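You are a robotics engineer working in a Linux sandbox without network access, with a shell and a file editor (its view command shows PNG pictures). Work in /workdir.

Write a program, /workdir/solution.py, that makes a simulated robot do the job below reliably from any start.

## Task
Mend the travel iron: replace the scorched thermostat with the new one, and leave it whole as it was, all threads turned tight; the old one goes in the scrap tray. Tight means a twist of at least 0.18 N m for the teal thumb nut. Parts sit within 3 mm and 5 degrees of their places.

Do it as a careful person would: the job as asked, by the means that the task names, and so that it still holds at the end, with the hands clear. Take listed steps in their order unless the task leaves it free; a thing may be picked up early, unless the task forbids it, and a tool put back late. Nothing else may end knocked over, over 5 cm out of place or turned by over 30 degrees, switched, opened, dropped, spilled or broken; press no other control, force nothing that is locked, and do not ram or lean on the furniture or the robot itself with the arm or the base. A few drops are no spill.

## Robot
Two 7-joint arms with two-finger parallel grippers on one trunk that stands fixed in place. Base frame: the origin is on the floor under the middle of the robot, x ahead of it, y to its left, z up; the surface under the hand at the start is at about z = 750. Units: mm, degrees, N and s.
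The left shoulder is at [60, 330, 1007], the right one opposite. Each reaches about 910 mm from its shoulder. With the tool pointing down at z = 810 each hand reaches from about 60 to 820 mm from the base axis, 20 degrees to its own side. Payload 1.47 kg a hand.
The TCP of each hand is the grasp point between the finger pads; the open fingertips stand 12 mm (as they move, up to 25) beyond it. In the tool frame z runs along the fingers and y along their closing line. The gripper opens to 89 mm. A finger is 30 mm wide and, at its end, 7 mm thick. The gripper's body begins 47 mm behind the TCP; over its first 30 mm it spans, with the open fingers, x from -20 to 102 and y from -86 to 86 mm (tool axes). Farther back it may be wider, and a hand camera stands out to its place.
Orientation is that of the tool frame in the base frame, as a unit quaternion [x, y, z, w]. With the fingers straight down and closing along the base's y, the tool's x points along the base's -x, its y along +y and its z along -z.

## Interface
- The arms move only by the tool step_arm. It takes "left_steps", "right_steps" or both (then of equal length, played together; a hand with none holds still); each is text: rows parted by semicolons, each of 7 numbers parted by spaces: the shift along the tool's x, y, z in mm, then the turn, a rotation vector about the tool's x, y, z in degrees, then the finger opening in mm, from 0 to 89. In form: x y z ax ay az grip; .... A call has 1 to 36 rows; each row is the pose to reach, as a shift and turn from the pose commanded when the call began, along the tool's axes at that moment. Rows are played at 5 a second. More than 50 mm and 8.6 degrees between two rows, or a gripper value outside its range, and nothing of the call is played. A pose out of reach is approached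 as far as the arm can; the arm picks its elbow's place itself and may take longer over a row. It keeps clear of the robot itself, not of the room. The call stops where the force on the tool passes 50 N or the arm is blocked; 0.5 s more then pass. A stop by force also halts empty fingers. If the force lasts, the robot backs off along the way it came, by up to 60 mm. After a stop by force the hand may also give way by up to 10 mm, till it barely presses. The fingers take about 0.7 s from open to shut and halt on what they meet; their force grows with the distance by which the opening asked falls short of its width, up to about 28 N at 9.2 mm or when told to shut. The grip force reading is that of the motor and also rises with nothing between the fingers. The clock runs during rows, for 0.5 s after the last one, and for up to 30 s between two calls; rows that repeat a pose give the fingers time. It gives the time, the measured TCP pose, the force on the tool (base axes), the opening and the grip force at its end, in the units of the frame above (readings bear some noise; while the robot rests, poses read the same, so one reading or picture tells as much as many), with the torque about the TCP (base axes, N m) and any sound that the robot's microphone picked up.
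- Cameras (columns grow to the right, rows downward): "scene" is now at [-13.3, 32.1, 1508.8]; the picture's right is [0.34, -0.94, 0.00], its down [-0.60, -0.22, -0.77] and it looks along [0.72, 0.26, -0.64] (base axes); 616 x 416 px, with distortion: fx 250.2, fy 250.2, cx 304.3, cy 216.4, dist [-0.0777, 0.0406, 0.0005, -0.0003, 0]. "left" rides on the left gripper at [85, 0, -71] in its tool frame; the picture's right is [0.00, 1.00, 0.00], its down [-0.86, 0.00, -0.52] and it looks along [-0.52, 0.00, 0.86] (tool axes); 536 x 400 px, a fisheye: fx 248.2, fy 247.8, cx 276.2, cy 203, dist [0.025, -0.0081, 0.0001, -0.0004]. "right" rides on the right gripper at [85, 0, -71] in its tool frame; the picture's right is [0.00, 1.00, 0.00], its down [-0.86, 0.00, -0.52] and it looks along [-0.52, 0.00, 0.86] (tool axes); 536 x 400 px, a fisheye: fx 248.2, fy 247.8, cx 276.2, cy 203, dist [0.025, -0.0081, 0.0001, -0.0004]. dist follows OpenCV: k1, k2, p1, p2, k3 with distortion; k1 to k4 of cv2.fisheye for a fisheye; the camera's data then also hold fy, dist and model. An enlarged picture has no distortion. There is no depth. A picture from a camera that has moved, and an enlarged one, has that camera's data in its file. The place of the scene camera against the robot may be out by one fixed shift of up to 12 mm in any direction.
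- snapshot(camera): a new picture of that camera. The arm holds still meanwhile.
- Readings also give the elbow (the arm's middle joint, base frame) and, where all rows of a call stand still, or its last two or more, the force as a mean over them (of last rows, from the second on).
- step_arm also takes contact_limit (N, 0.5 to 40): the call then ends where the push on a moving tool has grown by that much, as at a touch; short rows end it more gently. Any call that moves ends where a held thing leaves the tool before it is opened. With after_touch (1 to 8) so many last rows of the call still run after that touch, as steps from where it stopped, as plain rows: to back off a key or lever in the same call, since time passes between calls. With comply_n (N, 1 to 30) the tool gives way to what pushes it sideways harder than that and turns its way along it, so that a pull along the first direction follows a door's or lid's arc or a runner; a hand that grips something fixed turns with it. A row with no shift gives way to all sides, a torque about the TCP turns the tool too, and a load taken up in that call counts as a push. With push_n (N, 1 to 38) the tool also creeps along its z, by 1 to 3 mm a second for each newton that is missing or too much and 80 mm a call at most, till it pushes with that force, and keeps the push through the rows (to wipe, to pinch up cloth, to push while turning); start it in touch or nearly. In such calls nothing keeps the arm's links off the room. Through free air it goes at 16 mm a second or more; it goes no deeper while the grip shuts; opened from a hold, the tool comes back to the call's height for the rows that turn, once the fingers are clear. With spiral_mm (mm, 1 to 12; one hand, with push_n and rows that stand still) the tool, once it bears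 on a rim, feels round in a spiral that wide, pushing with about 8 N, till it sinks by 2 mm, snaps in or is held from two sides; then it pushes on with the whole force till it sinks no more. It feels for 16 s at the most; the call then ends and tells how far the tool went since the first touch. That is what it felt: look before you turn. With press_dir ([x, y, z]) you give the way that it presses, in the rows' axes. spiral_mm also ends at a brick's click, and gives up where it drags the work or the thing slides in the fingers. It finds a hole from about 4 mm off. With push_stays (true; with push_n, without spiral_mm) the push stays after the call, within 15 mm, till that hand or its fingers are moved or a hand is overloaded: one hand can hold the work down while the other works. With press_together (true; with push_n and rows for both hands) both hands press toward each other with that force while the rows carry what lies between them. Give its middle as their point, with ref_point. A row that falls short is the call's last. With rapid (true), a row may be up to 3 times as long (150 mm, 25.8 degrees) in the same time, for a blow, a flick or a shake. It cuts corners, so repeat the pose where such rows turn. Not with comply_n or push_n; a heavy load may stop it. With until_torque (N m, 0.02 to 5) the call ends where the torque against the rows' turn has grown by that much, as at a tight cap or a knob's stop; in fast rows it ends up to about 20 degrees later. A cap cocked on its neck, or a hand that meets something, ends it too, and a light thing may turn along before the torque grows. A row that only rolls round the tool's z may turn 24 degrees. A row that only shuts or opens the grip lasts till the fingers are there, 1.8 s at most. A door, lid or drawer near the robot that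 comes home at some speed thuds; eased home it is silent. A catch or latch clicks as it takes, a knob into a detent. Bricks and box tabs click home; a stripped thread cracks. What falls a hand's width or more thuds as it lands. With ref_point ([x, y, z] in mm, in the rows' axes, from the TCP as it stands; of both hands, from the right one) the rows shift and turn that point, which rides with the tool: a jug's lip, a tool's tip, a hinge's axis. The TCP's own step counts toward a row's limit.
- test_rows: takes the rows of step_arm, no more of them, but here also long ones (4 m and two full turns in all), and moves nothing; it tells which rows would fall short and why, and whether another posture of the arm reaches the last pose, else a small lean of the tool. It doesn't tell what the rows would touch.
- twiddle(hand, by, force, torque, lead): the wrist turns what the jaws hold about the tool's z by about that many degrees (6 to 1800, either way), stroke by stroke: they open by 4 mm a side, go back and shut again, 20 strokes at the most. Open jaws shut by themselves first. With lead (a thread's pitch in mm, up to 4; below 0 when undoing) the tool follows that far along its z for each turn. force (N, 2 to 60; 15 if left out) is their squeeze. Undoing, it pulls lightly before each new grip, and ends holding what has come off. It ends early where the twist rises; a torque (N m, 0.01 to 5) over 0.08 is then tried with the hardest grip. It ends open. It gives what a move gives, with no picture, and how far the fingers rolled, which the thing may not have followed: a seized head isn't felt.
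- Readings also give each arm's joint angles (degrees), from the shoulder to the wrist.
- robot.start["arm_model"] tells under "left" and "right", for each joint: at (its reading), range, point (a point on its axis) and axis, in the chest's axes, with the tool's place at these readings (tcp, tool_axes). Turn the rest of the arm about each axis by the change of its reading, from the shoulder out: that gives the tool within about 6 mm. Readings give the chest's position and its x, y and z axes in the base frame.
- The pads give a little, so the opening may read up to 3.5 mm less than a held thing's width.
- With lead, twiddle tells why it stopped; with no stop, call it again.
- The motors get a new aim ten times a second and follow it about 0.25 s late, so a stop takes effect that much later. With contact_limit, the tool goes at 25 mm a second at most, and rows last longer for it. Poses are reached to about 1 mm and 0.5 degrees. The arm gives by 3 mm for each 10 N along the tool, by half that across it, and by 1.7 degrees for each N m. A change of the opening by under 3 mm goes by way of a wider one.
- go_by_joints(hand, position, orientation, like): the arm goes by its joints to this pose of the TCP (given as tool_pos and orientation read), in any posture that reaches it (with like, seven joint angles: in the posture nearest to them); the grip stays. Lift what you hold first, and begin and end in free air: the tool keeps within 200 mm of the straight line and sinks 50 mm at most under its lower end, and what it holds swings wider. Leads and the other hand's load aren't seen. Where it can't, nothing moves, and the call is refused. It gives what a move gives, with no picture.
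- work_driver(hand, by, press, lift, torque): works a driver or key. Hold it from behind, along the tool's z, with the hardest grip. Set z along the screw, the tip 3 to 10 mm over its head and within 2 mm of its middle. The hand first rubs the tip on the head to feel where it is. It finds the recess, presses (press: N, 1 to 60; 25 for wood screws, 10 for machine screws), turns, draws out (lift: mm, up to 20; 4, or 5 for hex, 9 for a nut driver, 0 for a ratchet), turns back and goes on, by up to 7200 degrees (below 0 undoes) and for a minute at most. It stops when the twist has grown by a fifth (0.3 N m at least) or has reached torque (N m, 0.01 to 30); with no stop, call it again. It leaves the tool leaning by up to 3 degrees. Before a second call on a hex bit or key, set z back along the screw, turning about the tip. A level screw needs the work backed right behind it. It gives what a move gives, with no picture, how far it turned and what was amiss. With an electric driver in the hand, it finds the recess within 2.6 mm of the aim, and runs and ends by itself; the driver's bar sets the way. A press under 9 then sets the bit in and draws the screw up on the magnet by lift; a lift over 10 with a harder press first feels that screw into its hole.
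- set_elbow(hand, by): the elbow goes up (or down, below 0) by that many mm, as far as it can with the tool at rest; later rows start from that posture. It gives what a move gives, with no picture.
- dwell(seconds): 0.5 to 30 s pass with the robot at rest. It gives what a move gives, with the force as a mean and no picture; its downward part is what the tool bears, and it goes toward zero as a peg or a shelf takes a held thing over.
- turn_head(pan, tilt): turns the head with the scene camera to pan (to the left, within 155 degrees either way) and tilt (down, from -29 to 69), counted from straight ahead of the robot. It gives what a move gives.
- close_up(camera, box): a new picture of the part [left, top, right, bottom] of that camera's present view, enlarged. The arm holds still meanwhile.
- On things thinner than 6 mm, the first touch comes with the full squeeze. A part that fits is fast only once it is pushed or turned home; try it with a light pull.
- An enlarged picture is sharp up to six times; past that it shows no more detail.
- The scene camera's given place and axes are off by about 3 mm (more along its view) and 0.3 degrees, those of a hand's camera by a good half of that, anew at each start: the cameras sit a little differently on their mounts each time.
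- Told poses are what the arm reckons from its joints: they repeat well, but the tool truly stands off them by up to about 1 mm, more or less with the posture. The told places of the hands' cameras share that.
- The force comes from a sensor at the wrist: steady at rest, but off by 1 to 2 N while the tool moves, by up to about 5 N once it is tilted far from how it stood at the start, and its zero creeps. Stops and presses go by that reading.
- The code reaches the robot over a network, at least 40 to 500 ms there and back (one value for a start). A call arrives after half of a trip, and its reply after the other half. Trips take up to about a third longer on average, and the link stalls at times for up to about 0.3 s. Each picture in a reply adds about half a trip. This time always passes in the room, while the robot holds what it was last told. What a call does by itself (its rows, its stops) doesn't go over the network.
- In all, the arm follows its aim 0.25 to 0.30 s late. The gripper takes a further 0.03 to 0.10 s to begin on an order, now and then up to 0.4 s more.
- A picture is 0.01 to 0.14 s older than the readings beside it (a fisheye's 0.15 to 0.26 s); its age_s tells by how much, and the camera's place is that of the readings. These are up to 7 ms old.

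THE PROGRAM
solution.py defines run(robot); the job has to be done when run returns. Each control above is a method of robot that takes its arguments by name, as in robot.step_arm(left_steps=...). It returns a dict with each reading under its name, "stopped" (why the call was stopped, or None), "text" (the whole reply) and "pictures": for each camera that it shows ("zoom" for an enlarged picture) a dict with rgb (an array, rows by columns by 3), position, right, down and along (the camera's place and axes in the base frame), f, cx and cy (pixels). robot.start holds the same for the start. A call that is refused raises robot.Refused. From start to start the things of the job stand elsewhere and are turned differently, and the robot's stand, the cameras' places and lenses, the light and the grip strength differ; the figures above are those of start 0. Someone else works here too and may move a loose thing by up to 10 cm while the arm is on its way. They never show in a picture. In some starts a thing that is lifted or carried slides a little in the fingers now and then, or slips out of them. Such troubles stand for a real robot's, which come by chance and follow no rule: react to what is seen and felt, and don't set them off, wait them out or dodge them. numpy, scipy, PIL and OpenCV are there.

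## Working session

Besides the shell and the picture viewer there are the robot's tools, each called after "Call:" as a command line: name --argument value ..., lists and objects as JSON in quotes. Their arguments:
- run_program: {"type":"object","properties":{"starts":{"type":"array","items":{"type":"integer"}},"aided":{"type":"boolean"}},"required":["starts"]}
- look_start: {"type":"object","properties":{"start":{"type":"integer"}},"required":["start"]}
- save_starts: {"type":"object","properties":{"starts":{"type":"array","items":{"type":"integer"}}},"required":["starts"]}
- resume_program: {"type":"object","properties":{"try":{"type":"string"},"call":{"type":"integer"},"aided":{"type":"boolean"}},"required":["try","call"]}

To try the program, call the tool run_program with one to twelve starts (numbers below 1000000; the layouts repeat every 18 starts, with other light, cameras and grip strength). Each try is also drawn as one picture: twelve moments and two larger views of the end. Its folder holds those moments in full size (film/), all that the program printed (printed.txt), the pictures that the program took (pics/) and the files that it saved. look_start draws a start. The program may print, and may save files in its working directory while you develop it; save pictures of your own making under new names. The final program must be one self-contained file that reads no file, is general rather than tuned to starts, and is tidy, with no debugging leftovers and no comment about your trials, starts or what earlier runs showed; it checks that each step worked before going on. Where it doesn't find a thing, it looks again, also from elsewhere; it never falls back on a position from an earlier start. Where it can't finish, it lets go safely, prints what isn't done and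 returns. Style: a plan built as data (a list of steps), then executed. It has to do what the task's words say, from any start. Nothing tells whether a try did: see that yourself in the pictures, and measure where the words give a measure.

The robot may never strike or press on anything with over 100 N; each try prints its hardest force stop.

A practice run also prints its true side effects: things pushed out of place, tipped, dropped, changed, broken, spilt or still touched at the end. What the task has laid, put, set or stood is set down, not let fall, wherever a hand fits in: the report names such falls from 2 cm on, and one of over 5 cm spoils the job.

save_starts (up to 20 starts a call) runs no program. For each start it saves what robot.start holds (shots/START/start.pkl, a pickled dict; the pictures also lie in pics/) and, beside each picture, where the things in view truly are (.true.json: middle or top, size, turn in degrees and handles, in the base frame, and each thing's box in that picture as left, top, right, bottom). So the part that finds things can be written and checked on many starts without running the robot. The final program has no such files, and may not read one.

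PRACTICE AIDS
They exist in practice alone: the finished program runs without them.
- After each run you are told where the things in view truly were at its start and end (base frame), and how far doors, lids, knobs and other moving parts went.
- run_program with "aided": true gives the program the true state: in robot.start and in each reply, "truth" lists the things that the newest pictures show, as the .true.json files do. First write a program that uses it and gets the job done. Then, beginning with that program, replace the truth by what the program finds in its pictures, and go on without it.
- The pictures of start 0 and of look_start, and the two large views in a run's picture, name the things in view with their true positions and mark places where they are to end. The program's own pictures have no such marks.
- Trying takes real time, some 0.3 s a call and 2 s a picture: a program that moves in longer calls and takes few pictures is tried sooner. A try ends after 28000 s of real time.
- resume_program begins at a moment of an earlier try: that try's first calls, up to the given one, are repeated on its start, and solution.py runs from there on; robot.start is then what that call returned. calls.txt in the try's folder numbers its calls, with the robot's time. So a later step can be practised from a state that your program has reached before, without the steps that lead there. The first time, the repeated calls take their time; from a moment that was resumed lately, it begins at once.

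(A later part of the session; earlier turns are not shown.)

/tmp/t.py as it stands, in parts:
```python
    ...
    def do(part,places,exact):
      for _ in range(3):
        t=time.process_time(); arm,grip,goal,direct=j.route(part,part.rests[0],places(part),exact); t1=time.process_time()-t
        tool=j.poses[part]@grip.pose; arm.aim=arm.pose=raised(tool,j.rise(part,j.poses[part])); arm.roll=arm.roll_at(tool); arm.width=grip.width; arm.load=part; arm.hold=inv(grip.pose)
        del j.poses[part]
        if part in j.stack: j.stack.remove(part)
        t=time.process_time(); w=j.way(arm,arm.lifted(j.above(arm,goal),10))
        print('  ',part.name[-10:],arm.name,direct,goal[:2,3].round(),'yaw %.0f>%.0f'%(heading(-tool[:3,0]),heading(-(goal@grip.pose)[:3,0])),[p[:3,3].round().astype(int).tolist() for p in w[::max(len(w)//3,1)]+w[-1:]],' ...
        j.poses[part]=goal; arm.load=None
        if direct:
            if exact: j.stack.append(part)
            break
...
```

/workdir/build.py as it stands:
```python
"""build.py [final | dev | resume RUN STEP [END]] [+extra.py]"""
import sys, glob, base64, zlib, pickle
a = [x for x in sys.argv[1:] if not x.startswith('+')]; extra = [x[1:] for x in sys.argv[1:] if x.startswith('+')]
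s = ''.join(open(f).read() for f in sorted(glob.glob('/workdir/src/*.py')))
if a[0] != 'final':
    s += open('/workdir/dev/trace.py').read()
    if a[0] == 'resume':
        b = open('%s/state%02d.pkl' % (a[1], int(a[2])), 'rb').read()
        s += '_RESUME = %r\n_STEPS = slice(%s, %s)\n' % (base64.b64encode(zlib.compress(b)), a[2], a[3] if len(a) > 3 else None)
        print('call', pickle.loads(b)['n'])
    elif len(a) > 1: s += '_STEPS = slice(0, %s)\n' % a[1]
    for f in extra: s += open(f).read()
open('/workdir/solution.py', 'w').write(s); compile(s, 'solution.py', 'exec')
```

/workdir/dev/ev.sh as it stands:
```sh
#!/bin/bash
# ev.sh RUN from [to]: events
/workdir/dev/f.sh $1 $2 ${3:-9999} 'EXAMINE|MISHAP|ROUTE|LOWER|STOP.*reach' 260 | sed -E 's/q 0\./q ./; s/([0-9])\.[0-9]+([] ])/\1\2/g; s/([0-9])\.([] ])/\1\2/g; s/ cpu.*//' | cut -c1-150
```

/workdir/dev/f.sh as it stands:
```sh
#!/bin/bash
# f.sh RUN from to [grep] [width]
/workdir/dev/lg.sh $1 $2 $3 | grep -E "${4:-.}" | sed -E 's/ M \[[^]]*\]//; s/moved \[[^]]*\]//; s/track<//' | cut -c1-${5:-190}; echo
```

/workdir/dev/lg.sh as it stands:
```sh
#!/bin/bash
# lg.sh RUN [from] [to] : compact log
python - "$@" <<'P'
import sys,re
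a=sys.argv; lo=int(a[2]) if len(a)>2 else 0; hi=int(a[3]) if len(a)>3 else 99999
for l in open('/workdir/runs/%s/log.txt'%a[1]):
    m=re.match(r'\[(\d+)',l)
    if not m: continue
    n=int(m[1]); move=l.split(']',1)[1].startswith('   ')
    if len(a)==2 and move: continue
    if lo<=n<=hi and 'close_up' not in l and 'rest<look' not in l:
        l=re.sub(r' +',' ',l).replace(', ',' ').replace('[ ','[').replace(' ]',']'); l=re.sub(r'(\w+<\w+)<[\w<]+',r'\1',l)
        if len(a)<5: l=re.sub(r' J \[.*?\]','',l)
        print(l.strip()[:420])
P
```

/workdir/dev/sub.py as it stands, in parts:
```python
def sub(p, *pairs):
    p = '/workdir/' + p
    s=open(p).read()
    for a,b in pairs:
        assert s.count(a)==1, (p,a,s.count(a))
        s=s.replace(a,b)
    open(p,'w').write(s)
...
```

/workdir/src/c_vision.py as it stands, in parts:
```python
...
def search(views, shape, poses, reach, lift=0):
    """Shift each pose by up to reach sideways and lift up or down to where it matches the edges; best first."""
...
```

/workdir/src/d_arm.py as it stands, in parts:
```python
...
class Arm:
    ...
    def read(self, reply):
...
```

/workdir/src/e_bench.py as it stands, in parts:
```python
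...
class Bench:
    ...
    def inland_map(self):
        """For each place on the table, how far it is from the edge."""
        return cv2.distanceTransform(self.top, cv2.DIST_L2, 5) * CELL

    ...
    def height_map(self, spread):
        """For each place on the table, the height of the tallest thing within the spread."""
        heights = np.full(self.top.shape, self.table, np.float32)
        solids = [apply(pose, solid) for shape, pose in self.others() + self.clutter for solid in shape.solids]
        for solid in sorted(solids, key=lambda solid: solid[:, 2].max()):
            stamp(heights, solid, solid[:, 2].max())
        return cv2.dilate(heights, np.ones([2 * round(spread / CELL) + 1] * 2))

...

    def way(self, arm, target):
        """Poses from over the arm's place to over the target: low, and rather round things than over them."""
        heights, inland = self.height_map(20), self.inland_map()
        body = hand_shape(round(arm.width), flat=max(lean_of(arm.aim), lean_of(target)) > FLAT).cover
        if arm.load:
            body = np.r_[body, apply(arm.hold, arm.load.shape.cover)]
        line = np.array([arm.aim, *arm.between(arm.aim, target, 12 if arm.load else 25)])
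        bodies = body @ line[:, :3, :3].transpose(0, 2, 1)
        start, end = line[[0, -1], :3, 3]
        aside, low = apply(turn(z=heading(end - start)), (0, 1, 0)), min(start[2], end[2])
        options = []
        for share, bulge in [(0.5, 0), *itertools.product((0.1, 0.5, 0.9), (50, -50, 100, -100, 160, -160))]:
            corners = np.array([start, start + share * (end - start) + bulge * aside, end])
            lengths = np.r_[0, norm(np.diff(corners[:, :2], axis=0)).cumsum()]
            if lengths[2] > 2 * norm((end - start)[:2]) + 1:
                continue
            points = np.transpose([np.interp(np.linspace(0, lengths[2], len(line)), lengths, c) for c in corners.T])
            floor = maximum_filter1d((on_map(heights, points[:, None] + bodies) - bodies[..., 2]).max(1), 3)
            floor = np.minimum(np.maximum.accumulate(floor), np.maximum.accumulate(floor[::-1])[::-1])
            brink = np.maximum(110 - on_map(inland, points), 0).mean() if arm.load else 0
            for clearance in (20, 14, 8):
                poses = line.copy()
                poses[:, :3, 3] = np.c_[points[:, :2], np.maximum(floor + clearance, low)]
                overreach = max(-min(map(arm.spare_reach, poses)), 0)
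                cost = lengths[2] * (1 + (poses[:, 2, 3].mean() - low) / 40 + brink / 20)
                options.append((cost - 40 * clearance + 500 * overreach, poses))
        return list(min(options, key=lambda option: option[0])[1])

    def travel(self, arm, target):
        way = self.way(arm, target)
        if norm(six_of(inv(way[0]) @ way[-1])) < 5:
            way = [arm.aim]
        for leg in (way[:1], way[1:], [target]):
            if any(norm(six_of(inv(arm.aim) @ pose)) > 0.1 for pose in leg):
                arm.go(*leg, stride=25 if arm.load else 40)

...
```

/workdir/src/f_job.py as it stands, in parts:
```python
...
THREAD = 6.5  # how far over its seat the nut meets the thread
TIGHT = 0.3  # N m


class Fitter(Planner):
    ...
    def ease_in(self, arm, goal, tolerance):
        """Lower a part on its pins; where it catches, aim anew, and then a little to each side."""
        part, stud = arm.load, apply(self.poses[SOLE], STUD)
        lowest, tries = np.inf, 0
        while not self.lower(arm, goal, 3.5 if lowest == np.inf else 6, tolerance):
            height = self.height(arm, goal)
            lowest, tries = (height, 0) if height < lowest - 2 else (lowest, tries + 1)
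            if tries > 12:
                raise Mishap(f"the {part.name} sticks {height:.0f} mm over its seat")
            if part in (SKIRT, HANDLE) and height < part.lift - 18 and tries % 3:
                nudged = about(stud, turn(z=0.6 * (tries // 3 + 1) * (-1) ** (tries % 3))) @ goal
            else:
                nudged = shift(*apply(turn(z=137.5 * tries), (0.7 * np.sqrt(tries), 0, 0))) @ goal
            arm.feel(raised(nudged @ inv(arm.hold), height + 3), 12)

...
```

```bash
cd /workdir && dev/lg.sh 019_start26 215 245 J | cut -c1-230; echo; dev/ev.sh 019_start26 246 450 | grep -v LOWER; dev/lg.sh 019_start26 430 446 J | grep " J " | cut -c1-200;  echo; dev/ev.sh 019_start22 0
```

```text
[216 492] ALIGN q 0.85
[216 492] CAL right [-0.77 -0.86 1.87] [0.07 -0.14 -0.03] plate [693.17 152.18 748.93 -0. -0. 90.15] sole [693.12 152.35 748.93 -0. -0. 90.18] cpu 0.2
[217 493] grip<grasp r [579.2 -346.9 929.2] yaw -89.8 lean 0.2 F [0.1 -0.5 0.6] M [0.07 0.0 -0.01] w 35.5 g 0.1 J [-16 12 16 109 -4 59 -89]
[218 494] go<travel r [580.0 -346.8 831.8] yaw -89.8 lean 0.2 F [0.4 -0.1 0.6] M [0.01 0.05 0.01] w 35.5 g 0.1 J [-16 20 14 116 -7 45 -87]
[219 499] go<travel r [540.3 -113.5 831.8] yaw 132.4 lean 11.3 F [-0.3 -0.4 0.4] M [0.08 -0.05 0.01] w 35.2 g 0.0 J [29 24 -1 108 -12 54 84]
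[220 501] go<travel r [529.6 -43.6 836.7] yaw 90.3 lean 15.0 F [-0.8 -0.3 0.4] M [0.06 -0.11 0.02] w 35.2 g 0.1 J [42 30 -7 98 -10 62 131]
[221 502] go<travel r [529.4 -43.6 832.1] yaw 90.5 lean 15.0 F [-0.4 -0.2 0.8] M [0.07 -0.08 0.01] w 35.2 g 0.0 J [42 30 -7 98 -10 61 131]
[223 503] FIT track<refresh thermostat q 1.00 tint 0.96 n 1/1 mid [529.46 -49.99 768.48] yaw 89.9 tilt 0.0 moved [-0.18 0.47 0. -0. -0. -0.23] ERR [-0.54 1.01 -1.52] yaw -90.0 tilt 0
[224 504] go<settle r [529.2 -44.0 830.8] yaw 90.0 lean 15.0 F [-0.7 -0.3 0.5] M [0.08 -0.09 0.03] w 35.2 g 0.0 J [42 30 -7 98 -10 61 131]
[225 505] rest<settle r [529.2 -43.9 831.0] yaw 90.0 lean 15.0 F [-0.7 -0.5 0.2] M [0.08 -0.1 0.03] w 35.2 g 0.0 J [42 30 -7 98 -10 61 131]
[226 508] feel<grasp r [529.8 -43.6 783.0] yaw 90.0 lean 15.0 F [-0.5 -0.3 0.7] M [0.07 -0.08 0.02] w 35.2 g 0.1 J [41 35 -7 99 -10 55 132] {'contact_limit': 6}
[227 509] grip<grasp r [529.7 -43.6 783.0] yaw 90.0 lean 15.0 F [-0.6 -0.6 0.6] M [0.1 -0.07 0.02] w 22.0 g 28.3 J [41 35 -7 99 -10 55 132]
[228 512] feel<pick r [529.2 -43.8 831.1] yaw 90.0 lean 15.0 F [-1.0 -0.3 0.0] M [0.06 -0.14 0.03] w 22.0 g 27.7 J [42 30 -7 98 -10 61 131] {'contact_limit': 15}
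[230 513] FIT track<check_hold thermostat q 0.95 tint 1.00 n 1/1 mid [529.06 -50.81 817.03] yaw 90.3 tilt 0.3 moved [-0.52 -0.2 0.75 0.12 -0.3 0.4] ERR [0.06 0.19 0.03] yaw -90.0 tilt 0
[230 513] FIT check_hold<pick thermostat q 0.95 tint 1.00 n 1/1 mid [529.06 -50.62 816.66] yaw 90.3 tilt 0.1 moved [-0.33 -0.2 0.38 0.1 -0.01 0.35] ERR [0.06 0.38 -0.34] yaw -90.0 tilt 0
[230 513] WAY scorched thermostat [[529 -44 831] [590 -72 831] [650 -101 831] [710 -130 831] [770 -154 831] [807 -116 963]] spare -19 cpu 0.0
[231 518] go<travel r [770.0 -153.1 831.9] yaw 164.6 lean 13.0 F [0.0 -0.9 0.6] M [0.14 0.03 0.02] w 22.0 g 27.7 J [10 53 8 63 -15 52 38]
[232 521] go<travel r [794.9 -126.8 941.5] yaw 175.6 lean 14.5 F [-0.4 -0.4 0.8] M [0.07 -0.04 0.02] w 22.0 g 27.8 J [15 66 7 23 -12 78 23]
[232 521] MISHAP ('the right arm stopped on its way: out of reach',)
[233 522] rest<let_go l [429.6 660.0 1010.1] yaw 110.0 lean 0.1 F [-0.1 -0.8 -0.3] M [0.13 0.0 0.0] w 36.0 g 0.1 J [-39 4 -3 106 0 71 -112]
[234 522] grip<let_go l [429.6 660.0 1010.1] yaw 110.0 lean 0.1 F [-0.3 -0.7 -0.3] M [0.11 -0.03 0.01] w 36.0 g 0.0 J [-39 4 -3 106 0 71 -112]
[235 523] rest<let_go r [795.0 -126.9 941.5] yaw 175.5 lean 14.6 F [-0.1 -0.4 0.5] M [0.07 0.01 0.01] w 22.0 g 28.1 J [15 66 7 23 -12 77 23]
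[235 523] WAY scorched thermostat [[795 -127 831] [768 -124 831] [741 -121 831] [714 -119 831] [687 -116 831] [660 -113 831] [660 -113 831]] spare 15 cpu 0.0
[236 525] go<travel r [794.9 -126.5 830.4] yaw 175.5 lean 14.6 F [-0.3 -0.8 0.4] M [0.1 -0.02 0.02] w 22.0 g 27.9 J [15 61 3 50 -9 56 25]
[237 529] go<travel r [660.4 -112.7 830.9] yaw 89.6 lean 14.7 F [-1.0 -0.7 0.4] M [0.14 -0.15 0.02] w 22.0 g 27.8 J [35 48 -17 72 -1 68 114]
[238 532] feel<lay_aside r [660.5 -112.3 783.3] yaw 89.8 lean 14.7 F [-0.1 -0.4 0.9] M [0.09 -0.05 0.0] w 22.0 g 27.8 J [35 51 -17 73 -1 63 114] {'contact_limit': 2.5} STOP
[239 534] feel<lay_aside r [660.6 -112.2 783.3] yaw 89.8 lean 14.7 F [-0.8 -0.6 0.8] M [0.09 -0.1 0.02] w 22.0 g 28.3 J [35 51 -17 73 -1 63 114] {'contact_limit': 5} STOP
[240 535] grip<release r [659.7 -112.2 783.2] yaw 89.8 lean 14.7 F [-0.5 -0.5 0.3] M [0.1 -0.08 0.01] w 36.0 g 0.0 J [35 51 -17 74 -1 63 115]
[241 536] go<release r [659.2 -100.4 829.7] yaw 89.8 lean 14.7 F [-0.6 -0.4 0.5] M [0.09 -0.09 0.01] w 36.0 g 0.0 J [36 49 -17 70 -1 69 115]
[242 537] grip<let_go r [659.4 -100.4 829.5] yaw 89.8 lean 14.7 F [-0.8 -0.3 0.8] M [0.08 -0.12 0.02] w 36.0 g 0.0 J [36 49 -17 70 -1 69 115]
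[243 540] feel<back_off r [660.0 -100.2 879.1] yaw 89.7 lean 14.7 F [-0.9 -0.4 0.6] M [0.09 -0.13 0.02] w 36.0 g 0.1 J [36 46 -17 66 -1 75 114] {'contact_limit': 15}
[244 545] go<travel r [474.9 -547.7 878.9] yaw 39.6 lean 13.0 F [-0.1 -0.3 0.0] M [0.06 -0.02 -0.02] w 36.0 g 0.1 J [16 13 -41 119 -4 57 118]
[245 547] go<travel r [428.4 -659.5 878.6] yaw 27.1 lean 14.3 F [0.5 -0.6 0.2] M [0.1 0.05 -0.03] w 36.0 g 0.1 J [5 20 -45 113 1 58 113]

[269 575] EXAMINE scorched thermostat [651 -117 768] q .97 [660 -119 751 0 -0 -90]
[279 609] ROUTE scorched thermostat right grip [-6 0 34 -23 0 178] to [814 -116 752 0 0 -0] True
[299 648] MISHAP ('the right arm stopped on its way: out of reach',)
[336 701] EXAMINE scorched thermostat [650 -118 768] q .97 [660 -120 751 -0 -0 89]
[347 737] ROUTE scorched thermostat right grip [6 0 34 0 15 0] to [813 -115 752 -0 0 -179] True
[367 774] MISHAP ('the right arm stopped on its way: out of reach',)
[404 829] EXAMINE scorched thermostat [650 -119 768] q .97 [660 -121 751 -0 -0 90]
[415 866] ROUTE scorched thermostat right grip [12 0 33 0 30 0] to [814 -116 752 0 -0 179] True

[430 891] go<settle r [660.2 -108.5 833.2] yaw 89.9 lean 30.1 F [-1.5 -1.1 -0.2] M [0.15 -0.18 0.1] w 35.5 g 0.0 J [35 56 -10 57 -19 82 123]
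[431 892] rest<settle r [660.2 -108.6 833.1] yaw 89.9 lean 30.1 F [-1.5 -1.3 -0.2] M [0.16 -0.18 0.1] w 35.5 g 0.1 J [35 56 -10 57 -19 82 123]
[432 896] feel<grasp r [660.1 -109.3 784.9] yaw 89.9 lean 30.1 F [-1.4 -0.8 0.1] M [0.13 -0.17 0.1] w 35.5 g 0.0 J [34 60 -10 59 -18 78 125] {'contact_limit': 6}
[433 897] grip<grasp r [660.2 -109.2 785.0] yaw 89.9 lean 30.1 F [-1.3 -0.9 0.4] M [0.17 -0.15 0.09] w 22.0 g 27.4 J [34 60 -10 59 -18 78 125]
[434 900] feel<pick r [659.9 -109.4 833.4] yaw 89.9 lean 30.1 F [-1.4 -0.9 -0.1] M [0.14 -0.18 0.09] w 22.0 g 27.6 J [35 56 -10 57 -18 82 123] {'contact_limit': 15}
[437 905] go<travel r [802.7 -116.2 833.7] yaw -180.0 lean 30.1 F [-1.1 -0.8 0.9] M [0.12 -0.06 0.06] w 22.0 g 28.2 J [10 53 10 72 -32 30 39]
[438 906] go<travel r [801.9 -115.6 844.7] yaw 179.9 lean 30.0 F [-1.3 -0.4 0.8] M [0.08 -0.08 0.02] w 22.0 g 28.0 J [10 52 11 72 -32 31 38]
[441 908] go<travel r [800.9 -115.5 845.1] yaw 179.9 lean 30.1 F [-0.5 -0.6 1.1] M [0.1 0.04 0.04] w 22.0 g 28.1 J [10 52 11 72 -32 31 38]
[444 910] go<settle r [801.3 -115.5 836.8] yaw -180.0 lean 30.1 F [-1.3 -1.0 1.0] M [0.15 -0.06 0.07] w 22.0 g 27.8 J [10 52 10 72 -32 30 39]
[445 911] rest<settle r [801.1 -115.6 836.2] yaw 179.9 lean 30.0 F [-1.0 -0.8 0.8] M [0.12 -0.04 0.06] w 22.0 g 28.1 J [10 52 10 72 -32 30 39]
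[446 915] feel<lower r [801.6 -116.0 789.4] yaw 179.9 lean 30.1 F [-0.6 -0.4 1.3] M [0.09 -0.02 0.03] w 22.0 g 28.1 J [11 57 8 71 -33 26 41] {'contact_limit': 2.5} STOP

[39 52] ROUTE thumb nut left grip [0 0 27 0 0 0] to [660 550 749 0 0 89] True
[64 264] LOWER thumb nut True off [0 -0 0 0 0 0] F [-0 -0 0]
[68 267] ROUTE handle left grip [-52 0 64 0 0 0] to [570 658 723 -13 13 89] True
[95 311] LOWER handle True off [0 -0 0 0 -0 -0] F [0 -0 -0]
[99 315] ROUTE water tank left grip [-12 0 32 0 0 0] to [700 438 749 0 0 89] True
[125 357] LOWER water tank True off [0 0 0 -0 0 -0] F [-0 -0 0]
[129 360] ROUTE heat wheel left grip [0 0 27 0 0 0] to [690 350 749 0 0 89] True
[153 397] LOWER heat wheel True off [-0 0 0 0 0 0] F [0 -0 0]
[157 400] ROUTE skirt left grip [-14 0 45 0 0 0] to [580 410 749 0 0 89] True
[178 438] LOWER skirt True off [-0 -0 -0 0 -0 0] F [0 -0 0]
[182 443] ROUTE scorched thermostat left grip [0 0 33 0 0 0] to [586 -124 753 0 -0 150] True
[205 479] LOWER scorched thermostat True off [0 0 0 -0 0 0] F [0 -0 0]
[215 491] ROUTE new thermostat right grip [0 0 33 0 0 0] to [580 0 749 0 0 90] False
[252 552] LOWER new thermostat True off [0 0 0 -0 -0 0] F [0 -0 0]
[256 556] ROUTE new thermostat left grip [0 0 33 0 0 0] to [693 131 769 -0 -0 90] True
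[282 609] LOWER new thermostat True off [-0 -0 1 0 -0 -0] F [0 -0 -0]
[292 620] ROUTE skirt left grip [-14 0 45 0 0 0] to [693 153 762 -0 -0 90] True
[316 660] LOWER skirt True off [-1 -0 0 0 -0 -0] F [0 -0 -0]
[326 671] ROUTE heat wheel left grip [0 0 27 0 0 0] to [693 130 797 -0 -0 90] True
[348 704] LOWER heat wheel True off [-0 -0 0 0 0 0] F [0 -0 0]
[358 714] ROUTE water tank left grip [-12 0 32 0 0 0] to [693 182 797 -0 -0 90] True
[381 752] LOWER water tank True off [0 -0 1 0 0 0] F [-0 0 0]
[390 761] ROUTE handle left grip [-52 0 64 0 0 0] to [694 182 797 -0 -0 90] True
[414 801] LOWER handle False off [0 0 28 0 -0 0] F [0 -0 -0]
[418 804] LOWER handle False off [0 -0 28 0 -0 0] F [0 0 -0]
[422 808] LOWER handle False off [-0 0 27 -0 -0 -0] F [0 0 -1]
[426 812] LOWER handle False off [0 0 27 0 -0 0] F [0 0 -1]
[430 816] LOWER handle False off [1 -0 28 -0 -0 -0] F [-0 -0 0]
[434 820] LOWER handle False off [-0 0 28 0 0 -1] F [-0 0 0]
[438 824] LOWER handle False off [-0 0 27 0 0 1] F [-0 0 0]
[442 828] LOWER handle False off [1 0 28 0 -0 0] F [0 -0 0]
[446 831] LOWER handle False off [-0 0 26 0 0 -1] F [-0 0 -1]
[450 835] LOWER handle False off [-0 0 27 0 0 1] F [0 -0 0]
[452 840] LOWER handle True off [0 0 -0 -0 0 0] F [-0 -0 0]
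[462 850] ROUTE thumb nut left grip [0 0 27 0 0 0] to [693 183 857 -0 -0 90] True
[484 888] LOWER thumb nut True off [-0 -0 5 -0 -0 -0] F [-0 -0 -0]
```

```bash
cd /workdir && dev/f.sh 019_start22 383 456 "FIT check_hold|FIT measure_iron|feel<|settle" 200 | sed -E 's/\{.contact_limit.: /{/' | cut -c1-170; cat dev/ins.py; python dev/ins.py 019
```

```text
[397 772] go<settle l [570.0 627.1 848.0] yaw 89.9 lean 16.8 F [0.8 -0.4 -0.6] w 38.4 g 0.0
[398 773] rest<settle l [569.8 627.2 848.0] yaw 89.9 lean 16.8 F [0.6 -0.7 -0.4] w 38.4 g 0.1
[399 776] feel<grasp l [569.9 627.6 799.4] yaw 89.9 lean 16.8 F [0.7 -1.1 -0.4] w 38.4 g 0.1 {6}
[401 780] feel<pick l [570.4 627.3 847.7] yaw 89.9 lean 16.8 F [0.3 -0.7 -1.0] w 24.9 g 28.3 {15}
[403 781] FIT check_hold<pick handle q 0.90 tint 1.00 n 1/1 mid [570.36 620.2 814.77] yaw 89.8 tilt 17.0  ERR [-0.64 0.2 -0.23] yaw -90.0 tilt 17
[409 795] FIT check_hold<hover handle q 0.93 tint 1.00 n 1/1 mid [694.3 133.57 887.48] yaw 90.3 tilt 0.4  ERR [0.3 0.57 -0.52] yaw -90.0 tilt 0
[410 796] go<settle l [694.3 131.0 913.2] yaw 90.3 lean 0.5 F [0.3 0.0 -0.6] w 24.9 g 27.8
[411 797] rest<settle l [694.1 131.1 912.7] yaw 90.3 lean 0.5 F [0.1 0.0 -0.8] w 24.9 g 27.5
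[412 800] feel<lower l [694.1 130.7 888.3] yaw 90.3 lean 0.6 F [0.1 -0.2 1.5] w 24.9 g 27.9 {3.5} STOP
[414 801] FIT check_hold<lower handle q 0.92 tint 1.00 n 1/1 mid [694.22 133.37 854.95] yaw 90.3 tilt 0.5  ERR [0.22 0.37 -0.05] yaw -90.0 tilt 1
[415 802] feel<ease_in l [694.2 131.2 891.2] yaw 90.3 lean 0.2 F [0.4 -0.3 -0.9] w 24.9 g 28.0 {12}
[416 803] feel<lower l [694.7 131.5 888.7] yaw 90.4 lean 0.3 F [0.2 -0.3 -0.1] w 24.9 g 28.0 {6} STOP
[418 804] FIT check_hold<lower handle q 0.92 tint 1.00 n 1/1 mid [694.71 133.89 855.35] yaw 90.4 tilt 0.1  ERR [-0.29 -0.11 -0.65] yaw -90.0 tilt 0
[419 806] feel<ease_in l [693.4 131.4 891.4] yaw 89.8 lean 0.5 F [0.3 0.1 -1.0] w 24.9 g 27.7 {12}
[420 807] feel<lower l [693.8 131.1 887.6] yaw 90.0 lean 0.4 F [0.3 0.0 -0.8] w 24.9 g 27.9 {6} STOP
[422 808] FIT check_hold<lower handle q 0.92 tint 1.00 n 1/1 mid [693.21 133.39 854.75] yaw 90.0 tilt 0.1  ERR [0.21 0.39 -0.25] yaw -90.0 tilt 0
[423 810] feel<ease_in l [694.5 131.0 891.8] yaw 90.8 lean 0.3 F [0.4 0.0 -0.6] w 24.9 g 27.5 {12}
[424 811] feel<lower l [694.5 131.2 888.3] yaw 90.8 lean 0.3 F [0.2 -0.2 -1.2] w 24.9 g 28.1 {6} STOP
[426 812] FIT check_hold<lower handle q 0.92 tint 1.00 n 1/1 mid [694.54 133.67 854.64] yaw 90.9 tilt 0.0  ERR [-0.46 0.67 -0.36] yaw -89.0 tilt 0
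[427 814] feel<ease_in l [694.5 132.0 891.4] yaw 90.4 lean 0.3 F [-1.1 -0.1 -0.5] w 24.9 g 27.2 {12}
[428 815] feel<lower l [694.7 132.2 888.2] yaw 90.7 lean 0.7 F [-0.3 0.0 -0.2] w 24.9 g 28.0 {6} STOP
[430 816] FIT check_hold<lower handle q 0.92 tint 1.00 n 1/1 mid [694.49 134.66 855.14] yaw 90.2 tilt 0.3  ERR [-0.51 0.66 -0.86] yaw -90.0 tilt 0
[431 817] feel<ease_in l [693.4 131.1 891.5] yaw 89.2 lean 0.5 F [0.5 -0.2 -0.9] w 24.9 g 28.3 {12}
[432 819] feel<lower l [693.5 131.2 888.3] yaw 89.4 lean 0.2 F [-0.1 0.1 -0.1] w 24.9 g 28.0 {6} STOP
[434 820] FIT check_hold<lower handle q 0.92 tint 1.00 n 1/1 mid [693.06 133.4 855.22] yaw 89.1 tilt 0.3  ERR [0.06 0.4 -0.78] yaw -91.0 tilt 0
[435 821] feel<ease_in l [695.4 131.5 891.3] yaw 91.5 lean 0.3 F [-0.3 -0.2 -0.7] w 24.9 g 28.0 {12}
[436 823] feel<lower l [695.5 131.2 888.2] yaw 91.5 lean 0.3 F [-0.5 0.0 0.4] w 24.9 g 27.6 {6} STOP
[438 824] FIT check_hold<lower handle q 0.92 tint 1.00 n 1/1 mid [695.26 133.42 854.8] yaw 91.5 tilt 0.3  ERR [-0.74 0.42 -1.2] yaw -89.0 tilt 0
[439 825] feel<ease_in l [693.7 132.9 891.6] yaw 90.4 lean 0.3 F [0.6 -0.5 -0.9] w 24.9 g 27.8 {12}
[440 827] feel<lower l [693.7 133.0 888.6] yaw 90.5 lean 0.3 F [0.3 -0.3 0.6] w 24.9 g 28.5 {6} STOP
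[442 828] FIT check_hold<lower handle q 0.92 tint 1.00 n 1/1 mid [693.74 135.41 855.12] yaw 90.6 tilt 0.2  ERR [-0.26 0.41 -0.88] yaw -89.0 tilt 0
[443 829] feel<ease_in l [692.5 130.9 891.2] yaw 88.6 lean 0.2 F [0.3 0.2 -0.9] w 24.9 g 28.1 {12}
[444 830] feel<lower l [692.6 130.9 886.9] yaw 88.7 lean 0.2 F [0.1 0.3 -1.1] w 24.9 g 27.3 {6} STOP
[446 831] FIT check_hold<lower handle q 0.92 tint 1.00 n 1/1 mid [692.7 133.47 854.02] yaw 88.8 tilt 0.3  ERR [-0.3 0.47 -0.98] yaw -91.0 tilt 0
[447 833] feel<ease_in l [695.2 130.8 891.3] yaw 91.5 lean 0.7 F [0.1 0.0 -1.0] w 24.9 g 28.4 {12}
[448 834] feel<lower l [695.4 131.1 888.4] yaw 91.8 lean 0.8 F [0.2 0.1 0.3] w 24.9 g 28.3 {6} STOP
[450 835] FIT check_hold<lower handle q 0.92 tint 1.00 n 1/1 mid [695.35 133.15 855.29] yaw 91.9 tilt 0.3  ERR [-0.65 0.15 -0.71] yaw -88.0 tilt 0
[451 837] feel<ease_in l [692.3 132.3 890.9] yaw 90.3 lean 0.8 F [0.7 -0.3 -1.1] w 24.9 g 27.8 {12}
[452 840] feel<lower l [693.4 131.8 860.6] yaw 90.3 lean 1.0 F [-0.1 -0.1 0.5] w 24.9 g 27.9 {6} STOP

import re,glob,sys,numpy as np
for f in sorted(glob.glob('/workdir/runs/%s_*/log.txt'%sys.argv[1])):
    out=[]; last=None; cur=''
    for l in open(f):
        m=re.search(r'LOWER .*?(\w+) (True|False) off \[(.*?)\]',l)
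        if m and last is not None:
            o=[float(x) for x in m[3].split()]
            cur+=(m[1][:3] if not cur else '')+('%s(%.1f,%.1f)'%('!' if m[2]=='False' else '',o[0],o[1]) if m[2]=='True' or not '!' in cur else '!')
        m=re.search(r'FIT track<measure_iron.* mid \[(.*?)\]',l)
        if m:
            p=np.array([float(x) for x in m[1].split()])
            if cur: out.append(cur+' %+.1f,%+.1f'%(p[1]-last[1],last[0]-p[0]))
            last=p; cur=''
    if out: print(f.split('/')[-2][9:],' | '.join(out))
18 the(-0.6,-0.9) -0.4,-0.4 | ski!(2.1,-0.7)(-0.6,-0.2) -0.3,+0.1 | whe(0.1,0.1) +0.1,+0.0 | tan(-0.0,-0.2) +0.3,-0.6 | han(0.2,0.4) +0.5,+0.4 | nut(-0.3,0.1) -0.6,-0.0
19 the(-0.3,0.1) -0.1,-0.3 | ski(-0.7,-0.2) -0.7,-0.1 | whe(0.2,-0.8) -0.2,+0.1 | tan!(0.0,-0.3)!(0.5,0.1) +0.2,-0.0 | han!(1.3,-0.2)(0.4,-0.2) +0.6,+0.2 | nut(-0.3,-0.1) -1.1,+0.1
20 the(-0.1,-0.3) +0.2,-0.0 | ski(-0.3,-0.8) -0.4,-0.3 | whe(-0.0,-0.5) +0.6,-0.1 | tan!(-0.0,0.3)(-0.4,-0.5) -0.3,-0.2 | han(-0.3,0.0) -0.2,-0.0 | nut(0.0,0.4) +0.8,+0.8
21 the(0.3,0.3) +0.1,-0.3 | ski(0.0,-0.7) +0.2,-0.3 | whe(-0.1,-0.7) -0.2,-0.4 | tan(-0.5,-0.6) -0.2,+0.1 | han(-0.1,-0.2) +0.0,+0.1 | nut(-0.4,-0.2) -0.9,-0.2
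22 the(0.1,0.3)(-0.5,-0.3) -0.1,-0.1 | ski(-1.0,-0.5) -1.1,-0.3 | whe(-0.4,-0.8) +0.1,+0.1 | tan(0.2,-0.5) +0.1,-0.7 | han!(0.0,0.2)!!!!!!!!!(0.1,0.5) +0.5,+0.6 | nut(-0.2,-0.4) +0.6,+0.2
23 the(1.0,0.3) -0.4,-0.5 | ski!(2.5,-0.7)(-0.8,0.3) -0.9,+0.5 | whe(0.4,0.2) +0.0,+0.1 | tan!(-0.2,-1.0)!(0.2,-0.1) +0.2,+0.3 | han!(-0.3,-0.5)!(0.1,-0.1) +0.1,+0.4 | nut(0.6,-0.4) -0.7,-0.5
24 the(0.5,0.1) +0.0,-0.5 | ski!(0.5,0.8)(-0.2,-1.1) -0.5,-0.7 | whe(-0.0,-1.0) +0.1,+0.0 | tan(0.2,-0.5) -0.0,-0.2 | han(-0.3,0.2) -0.1,-0.1 | nut!(0.0,-0.2)(0.4,-0.2) +1.1,+0.1
25 han(0.1,0.1)(-0.1,-0.1)(-0.2,-0.3)(-0.3,0.2)(-0.0,-0.1)(0.3,-0.3) +0.5,+0.0 | the(-0.0,-0.2) -0.3,+0.2 | ski(-0.6,-0.8) -0.3,-0.5 | whe(-0.1,-1.1) +0.3,-0.0 | tan(-0.3,-0.2) -0.1,-0.2 | han!(0.2,-0.7)(-0.6,-0.2) -0.3,+0.2 | nut(0.4,-0.2) -0.7,+1.3
26 the(-0.4,0.5) -0.3,-0.4 | the(-0.4,0.0) -0.2,+0.1 | ski(-0.1,-0.6) -0.5,+0.0 | whe(0.1,0.4) -0.3,-0.2 | tan!(-0.9,0.4)!!!(-0.7,-0.1) -1.2,+0.3 | han(0.4,0.1) +0.4,-0.2 | nut!(0.2,-0.1)!(0.8,0.3) +0.0,+0.4
27 the(-0.7,-0.0) +0.2,-0.1 | ski(-0.7,0.1) -0.6,+0.0 | whe(-0.6,-0.6) -0.1,-0.1 | tan!(-0.6,0.3)(-0.2,-0.5) +0.2,-0.2 | han(0.0,0.6) -0.2,+0.1 | nut(0.1,0.3) -0.6,+0.8
28 han(0.3,0.0)(-0.1,-0.3)(-0.7,-0.2)(0.4,-0.5)(-0.3,-0.6) +0.0,-0.1 | the(-0.2,0.2) -0.2,+0.1 | ski(-1.0,-0.0) -1.1,-0.1 | whe(-0.1,0.1) +0.0,-0.0 | tan(-0.5,-0.3) -0.1,-0.2 | han!(-0.0,-0.1)!!(-0.1,-0.1) +0.4,-0.4 | nut!(0.2,-0.4)(0.2,0.1) -1.3,+0.8
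29 ski(0.3,-0.4)(0.1,-0.3) +0.1,+0.3 | the(0.4,0.9) -0.1,+0.1 | ski(-0.3,-0.6) -0.5,+0.3 | whe(-0.4,-0.4) -0.2,-0.1 | tan(-0.1,-0.4) +0.1,-0.0 | han!(0.7,-0.7)(-0.3,-0.5) -0.5,+0.1 | nut(0.5,-0.2) -0.9,+0.3
```

```bash
cd /workdir && cat > dev/catch.py <<'EOF'
import re,glob,sys,collections
D=collections.defaultdict(list)
for r in sys.argv[1:]:
  for f in sorted(glob.glob('/workdir/runs/%s_*/log.txt'%r)):
    cur=[]
    for l in open(f):
        m=re.search(r'LOWER .*?(\w+) (True|False) off \[(.*?)\]',l)
        if m:
            o=[float(x) for x in m[3].split()]
            if m[2]=='False': cur.append('%.0f'%o[2])
            elif cur: D[m[1]].append(f.split('start')[1].split('/')[0]+':'+','.join(cur)); cur=[]
for k,v in D.items(): print(k,' '.join(v))
EOF
python dev/catch.py 012 013 015 019
```

```text
tank 0:71,61,61,61,62,61,62 15:61 16:61 2:61,61,61 19:61,61 20:61 23:61,61 26:72,61,61,61 27:61
skirt 6:64 12:64 16:64 4:64 1:65 18:65 23:65 24:64
handle 6:29,28 11:28,28,28,29 16:28 4:28,27 19:14 22:28,28,28,28,28,28,28,28,27,28 23:28,28 25:27 28:28,28,28 29:28
nut 11:10 15:10,10 16:10,10,10,10 24:10 26:10,10 28:10
```

```bash
cd /workdir && cat > /tmp/e.py <<'EOF'
exec(open('/workdir/dev/sub.py').read())
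sub('src/f_job.py',
('height < part.lift - 18 and tries % 3','height < REAR_PIN and tries % 3'),
('TIGHT = 0.3  # N m\n','TIGHT = 0.3  # N m\nREAR_PIN = 20  # how far over their seats the skirt and the handle are clear of the rear pin\n'))
sub('src/e_bench.py',
('def way(self, arm, target):','def way(self, arm, target, berth):'),
('self.height_map(20), self.inland_map()','self.height_map(berth), self.inland_map()'),
('''        way = self.way(arm, target)
''','''        """Go to the target, giving things as wide a berth as the arm's reach allows."""
        way = max((self.way(arm, target, berth) for berth in (20, 10, 0)),
                  key=lambda way: min(-2, *map(arm.spare_reach, way)))
'''))
EOF
python /tmp/e.py; grep -n "way" dev/trace.py; sed -i 's/arm.lifted(j.above(arm,goal),10))/arm.lifted(j.above(arm,goal),10),20)/' /tmp/t.py; ls runs/019_start26/ | head -20; ls runs/019_start26/film
```

```text
71:_wrap(Bench, 'way', lambda s, r, t, arm, *a: arm.load and _log('WAY', arm.load.name, [p[:3, 3].round().astype(int).tolist() for p in r[::max(len(r) // 5, 1)] + r[-1:]], 'spare %.0f' % min(map(arm.spare_reach, r)), 'cpu %.1f' % t))
calls.txt
f0006_iron.jpg
f0007_iron.jpg
f0039_tray.jpg
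f0041_thermostat.jpg
f0048_nut.jpg
f0058_nut.jpg
f0063_nut.jpg
f0072_nut.jpg
f0077_handle.jpg
f0084_handle.jpg
f0090_handle.jpg
f0097_handle.jpg
f0103_tank.jpg
f0111_tank.jpg
f0116_tank.jpg
f0125_tank.jpg
f0130_wheel.jpg
f0139_wheel.jpg
f0144_wheel.jpg
00_0s.png
01_20s.png
02_49s.png
03_213s.png
04_293s.png
05_368s.png
06_463s.png
07_592s.png
08_732s.png
09_956s.png
10_1176s.png
11_1446s.png
```

View /workdir/runs/019_start26/film.png

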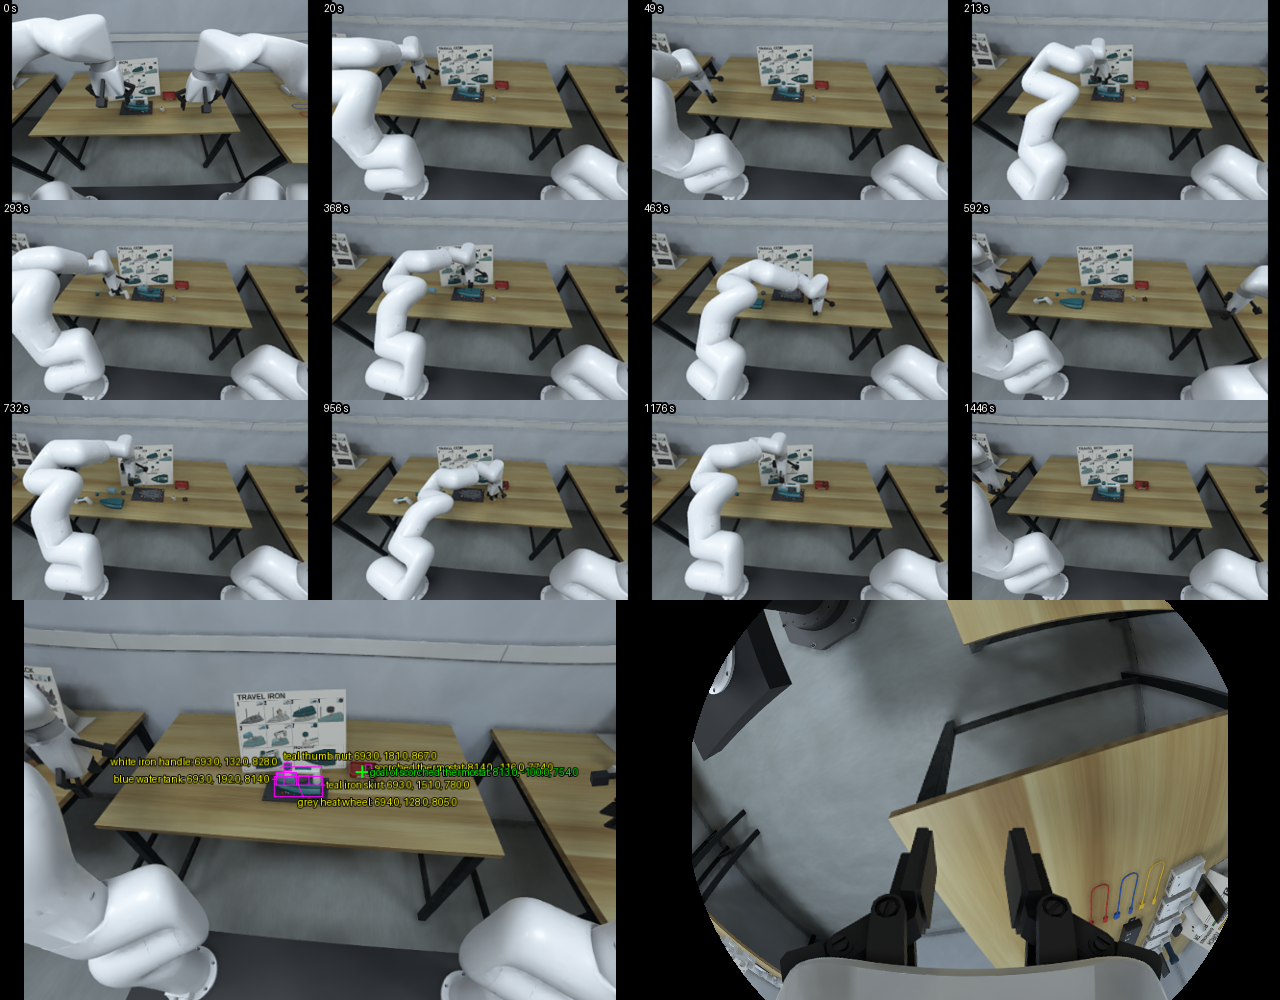

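```bash
cd /workdir && sed -i "s/lambda s, r, t, arm, \*a: arm.load and _log('WAY'/lambda s, r, t, arm, *a: arm.load and a[1] == 20 and _log('WAY'/" dev/trace.py && python build.py dev
```

```text
(no output)
```

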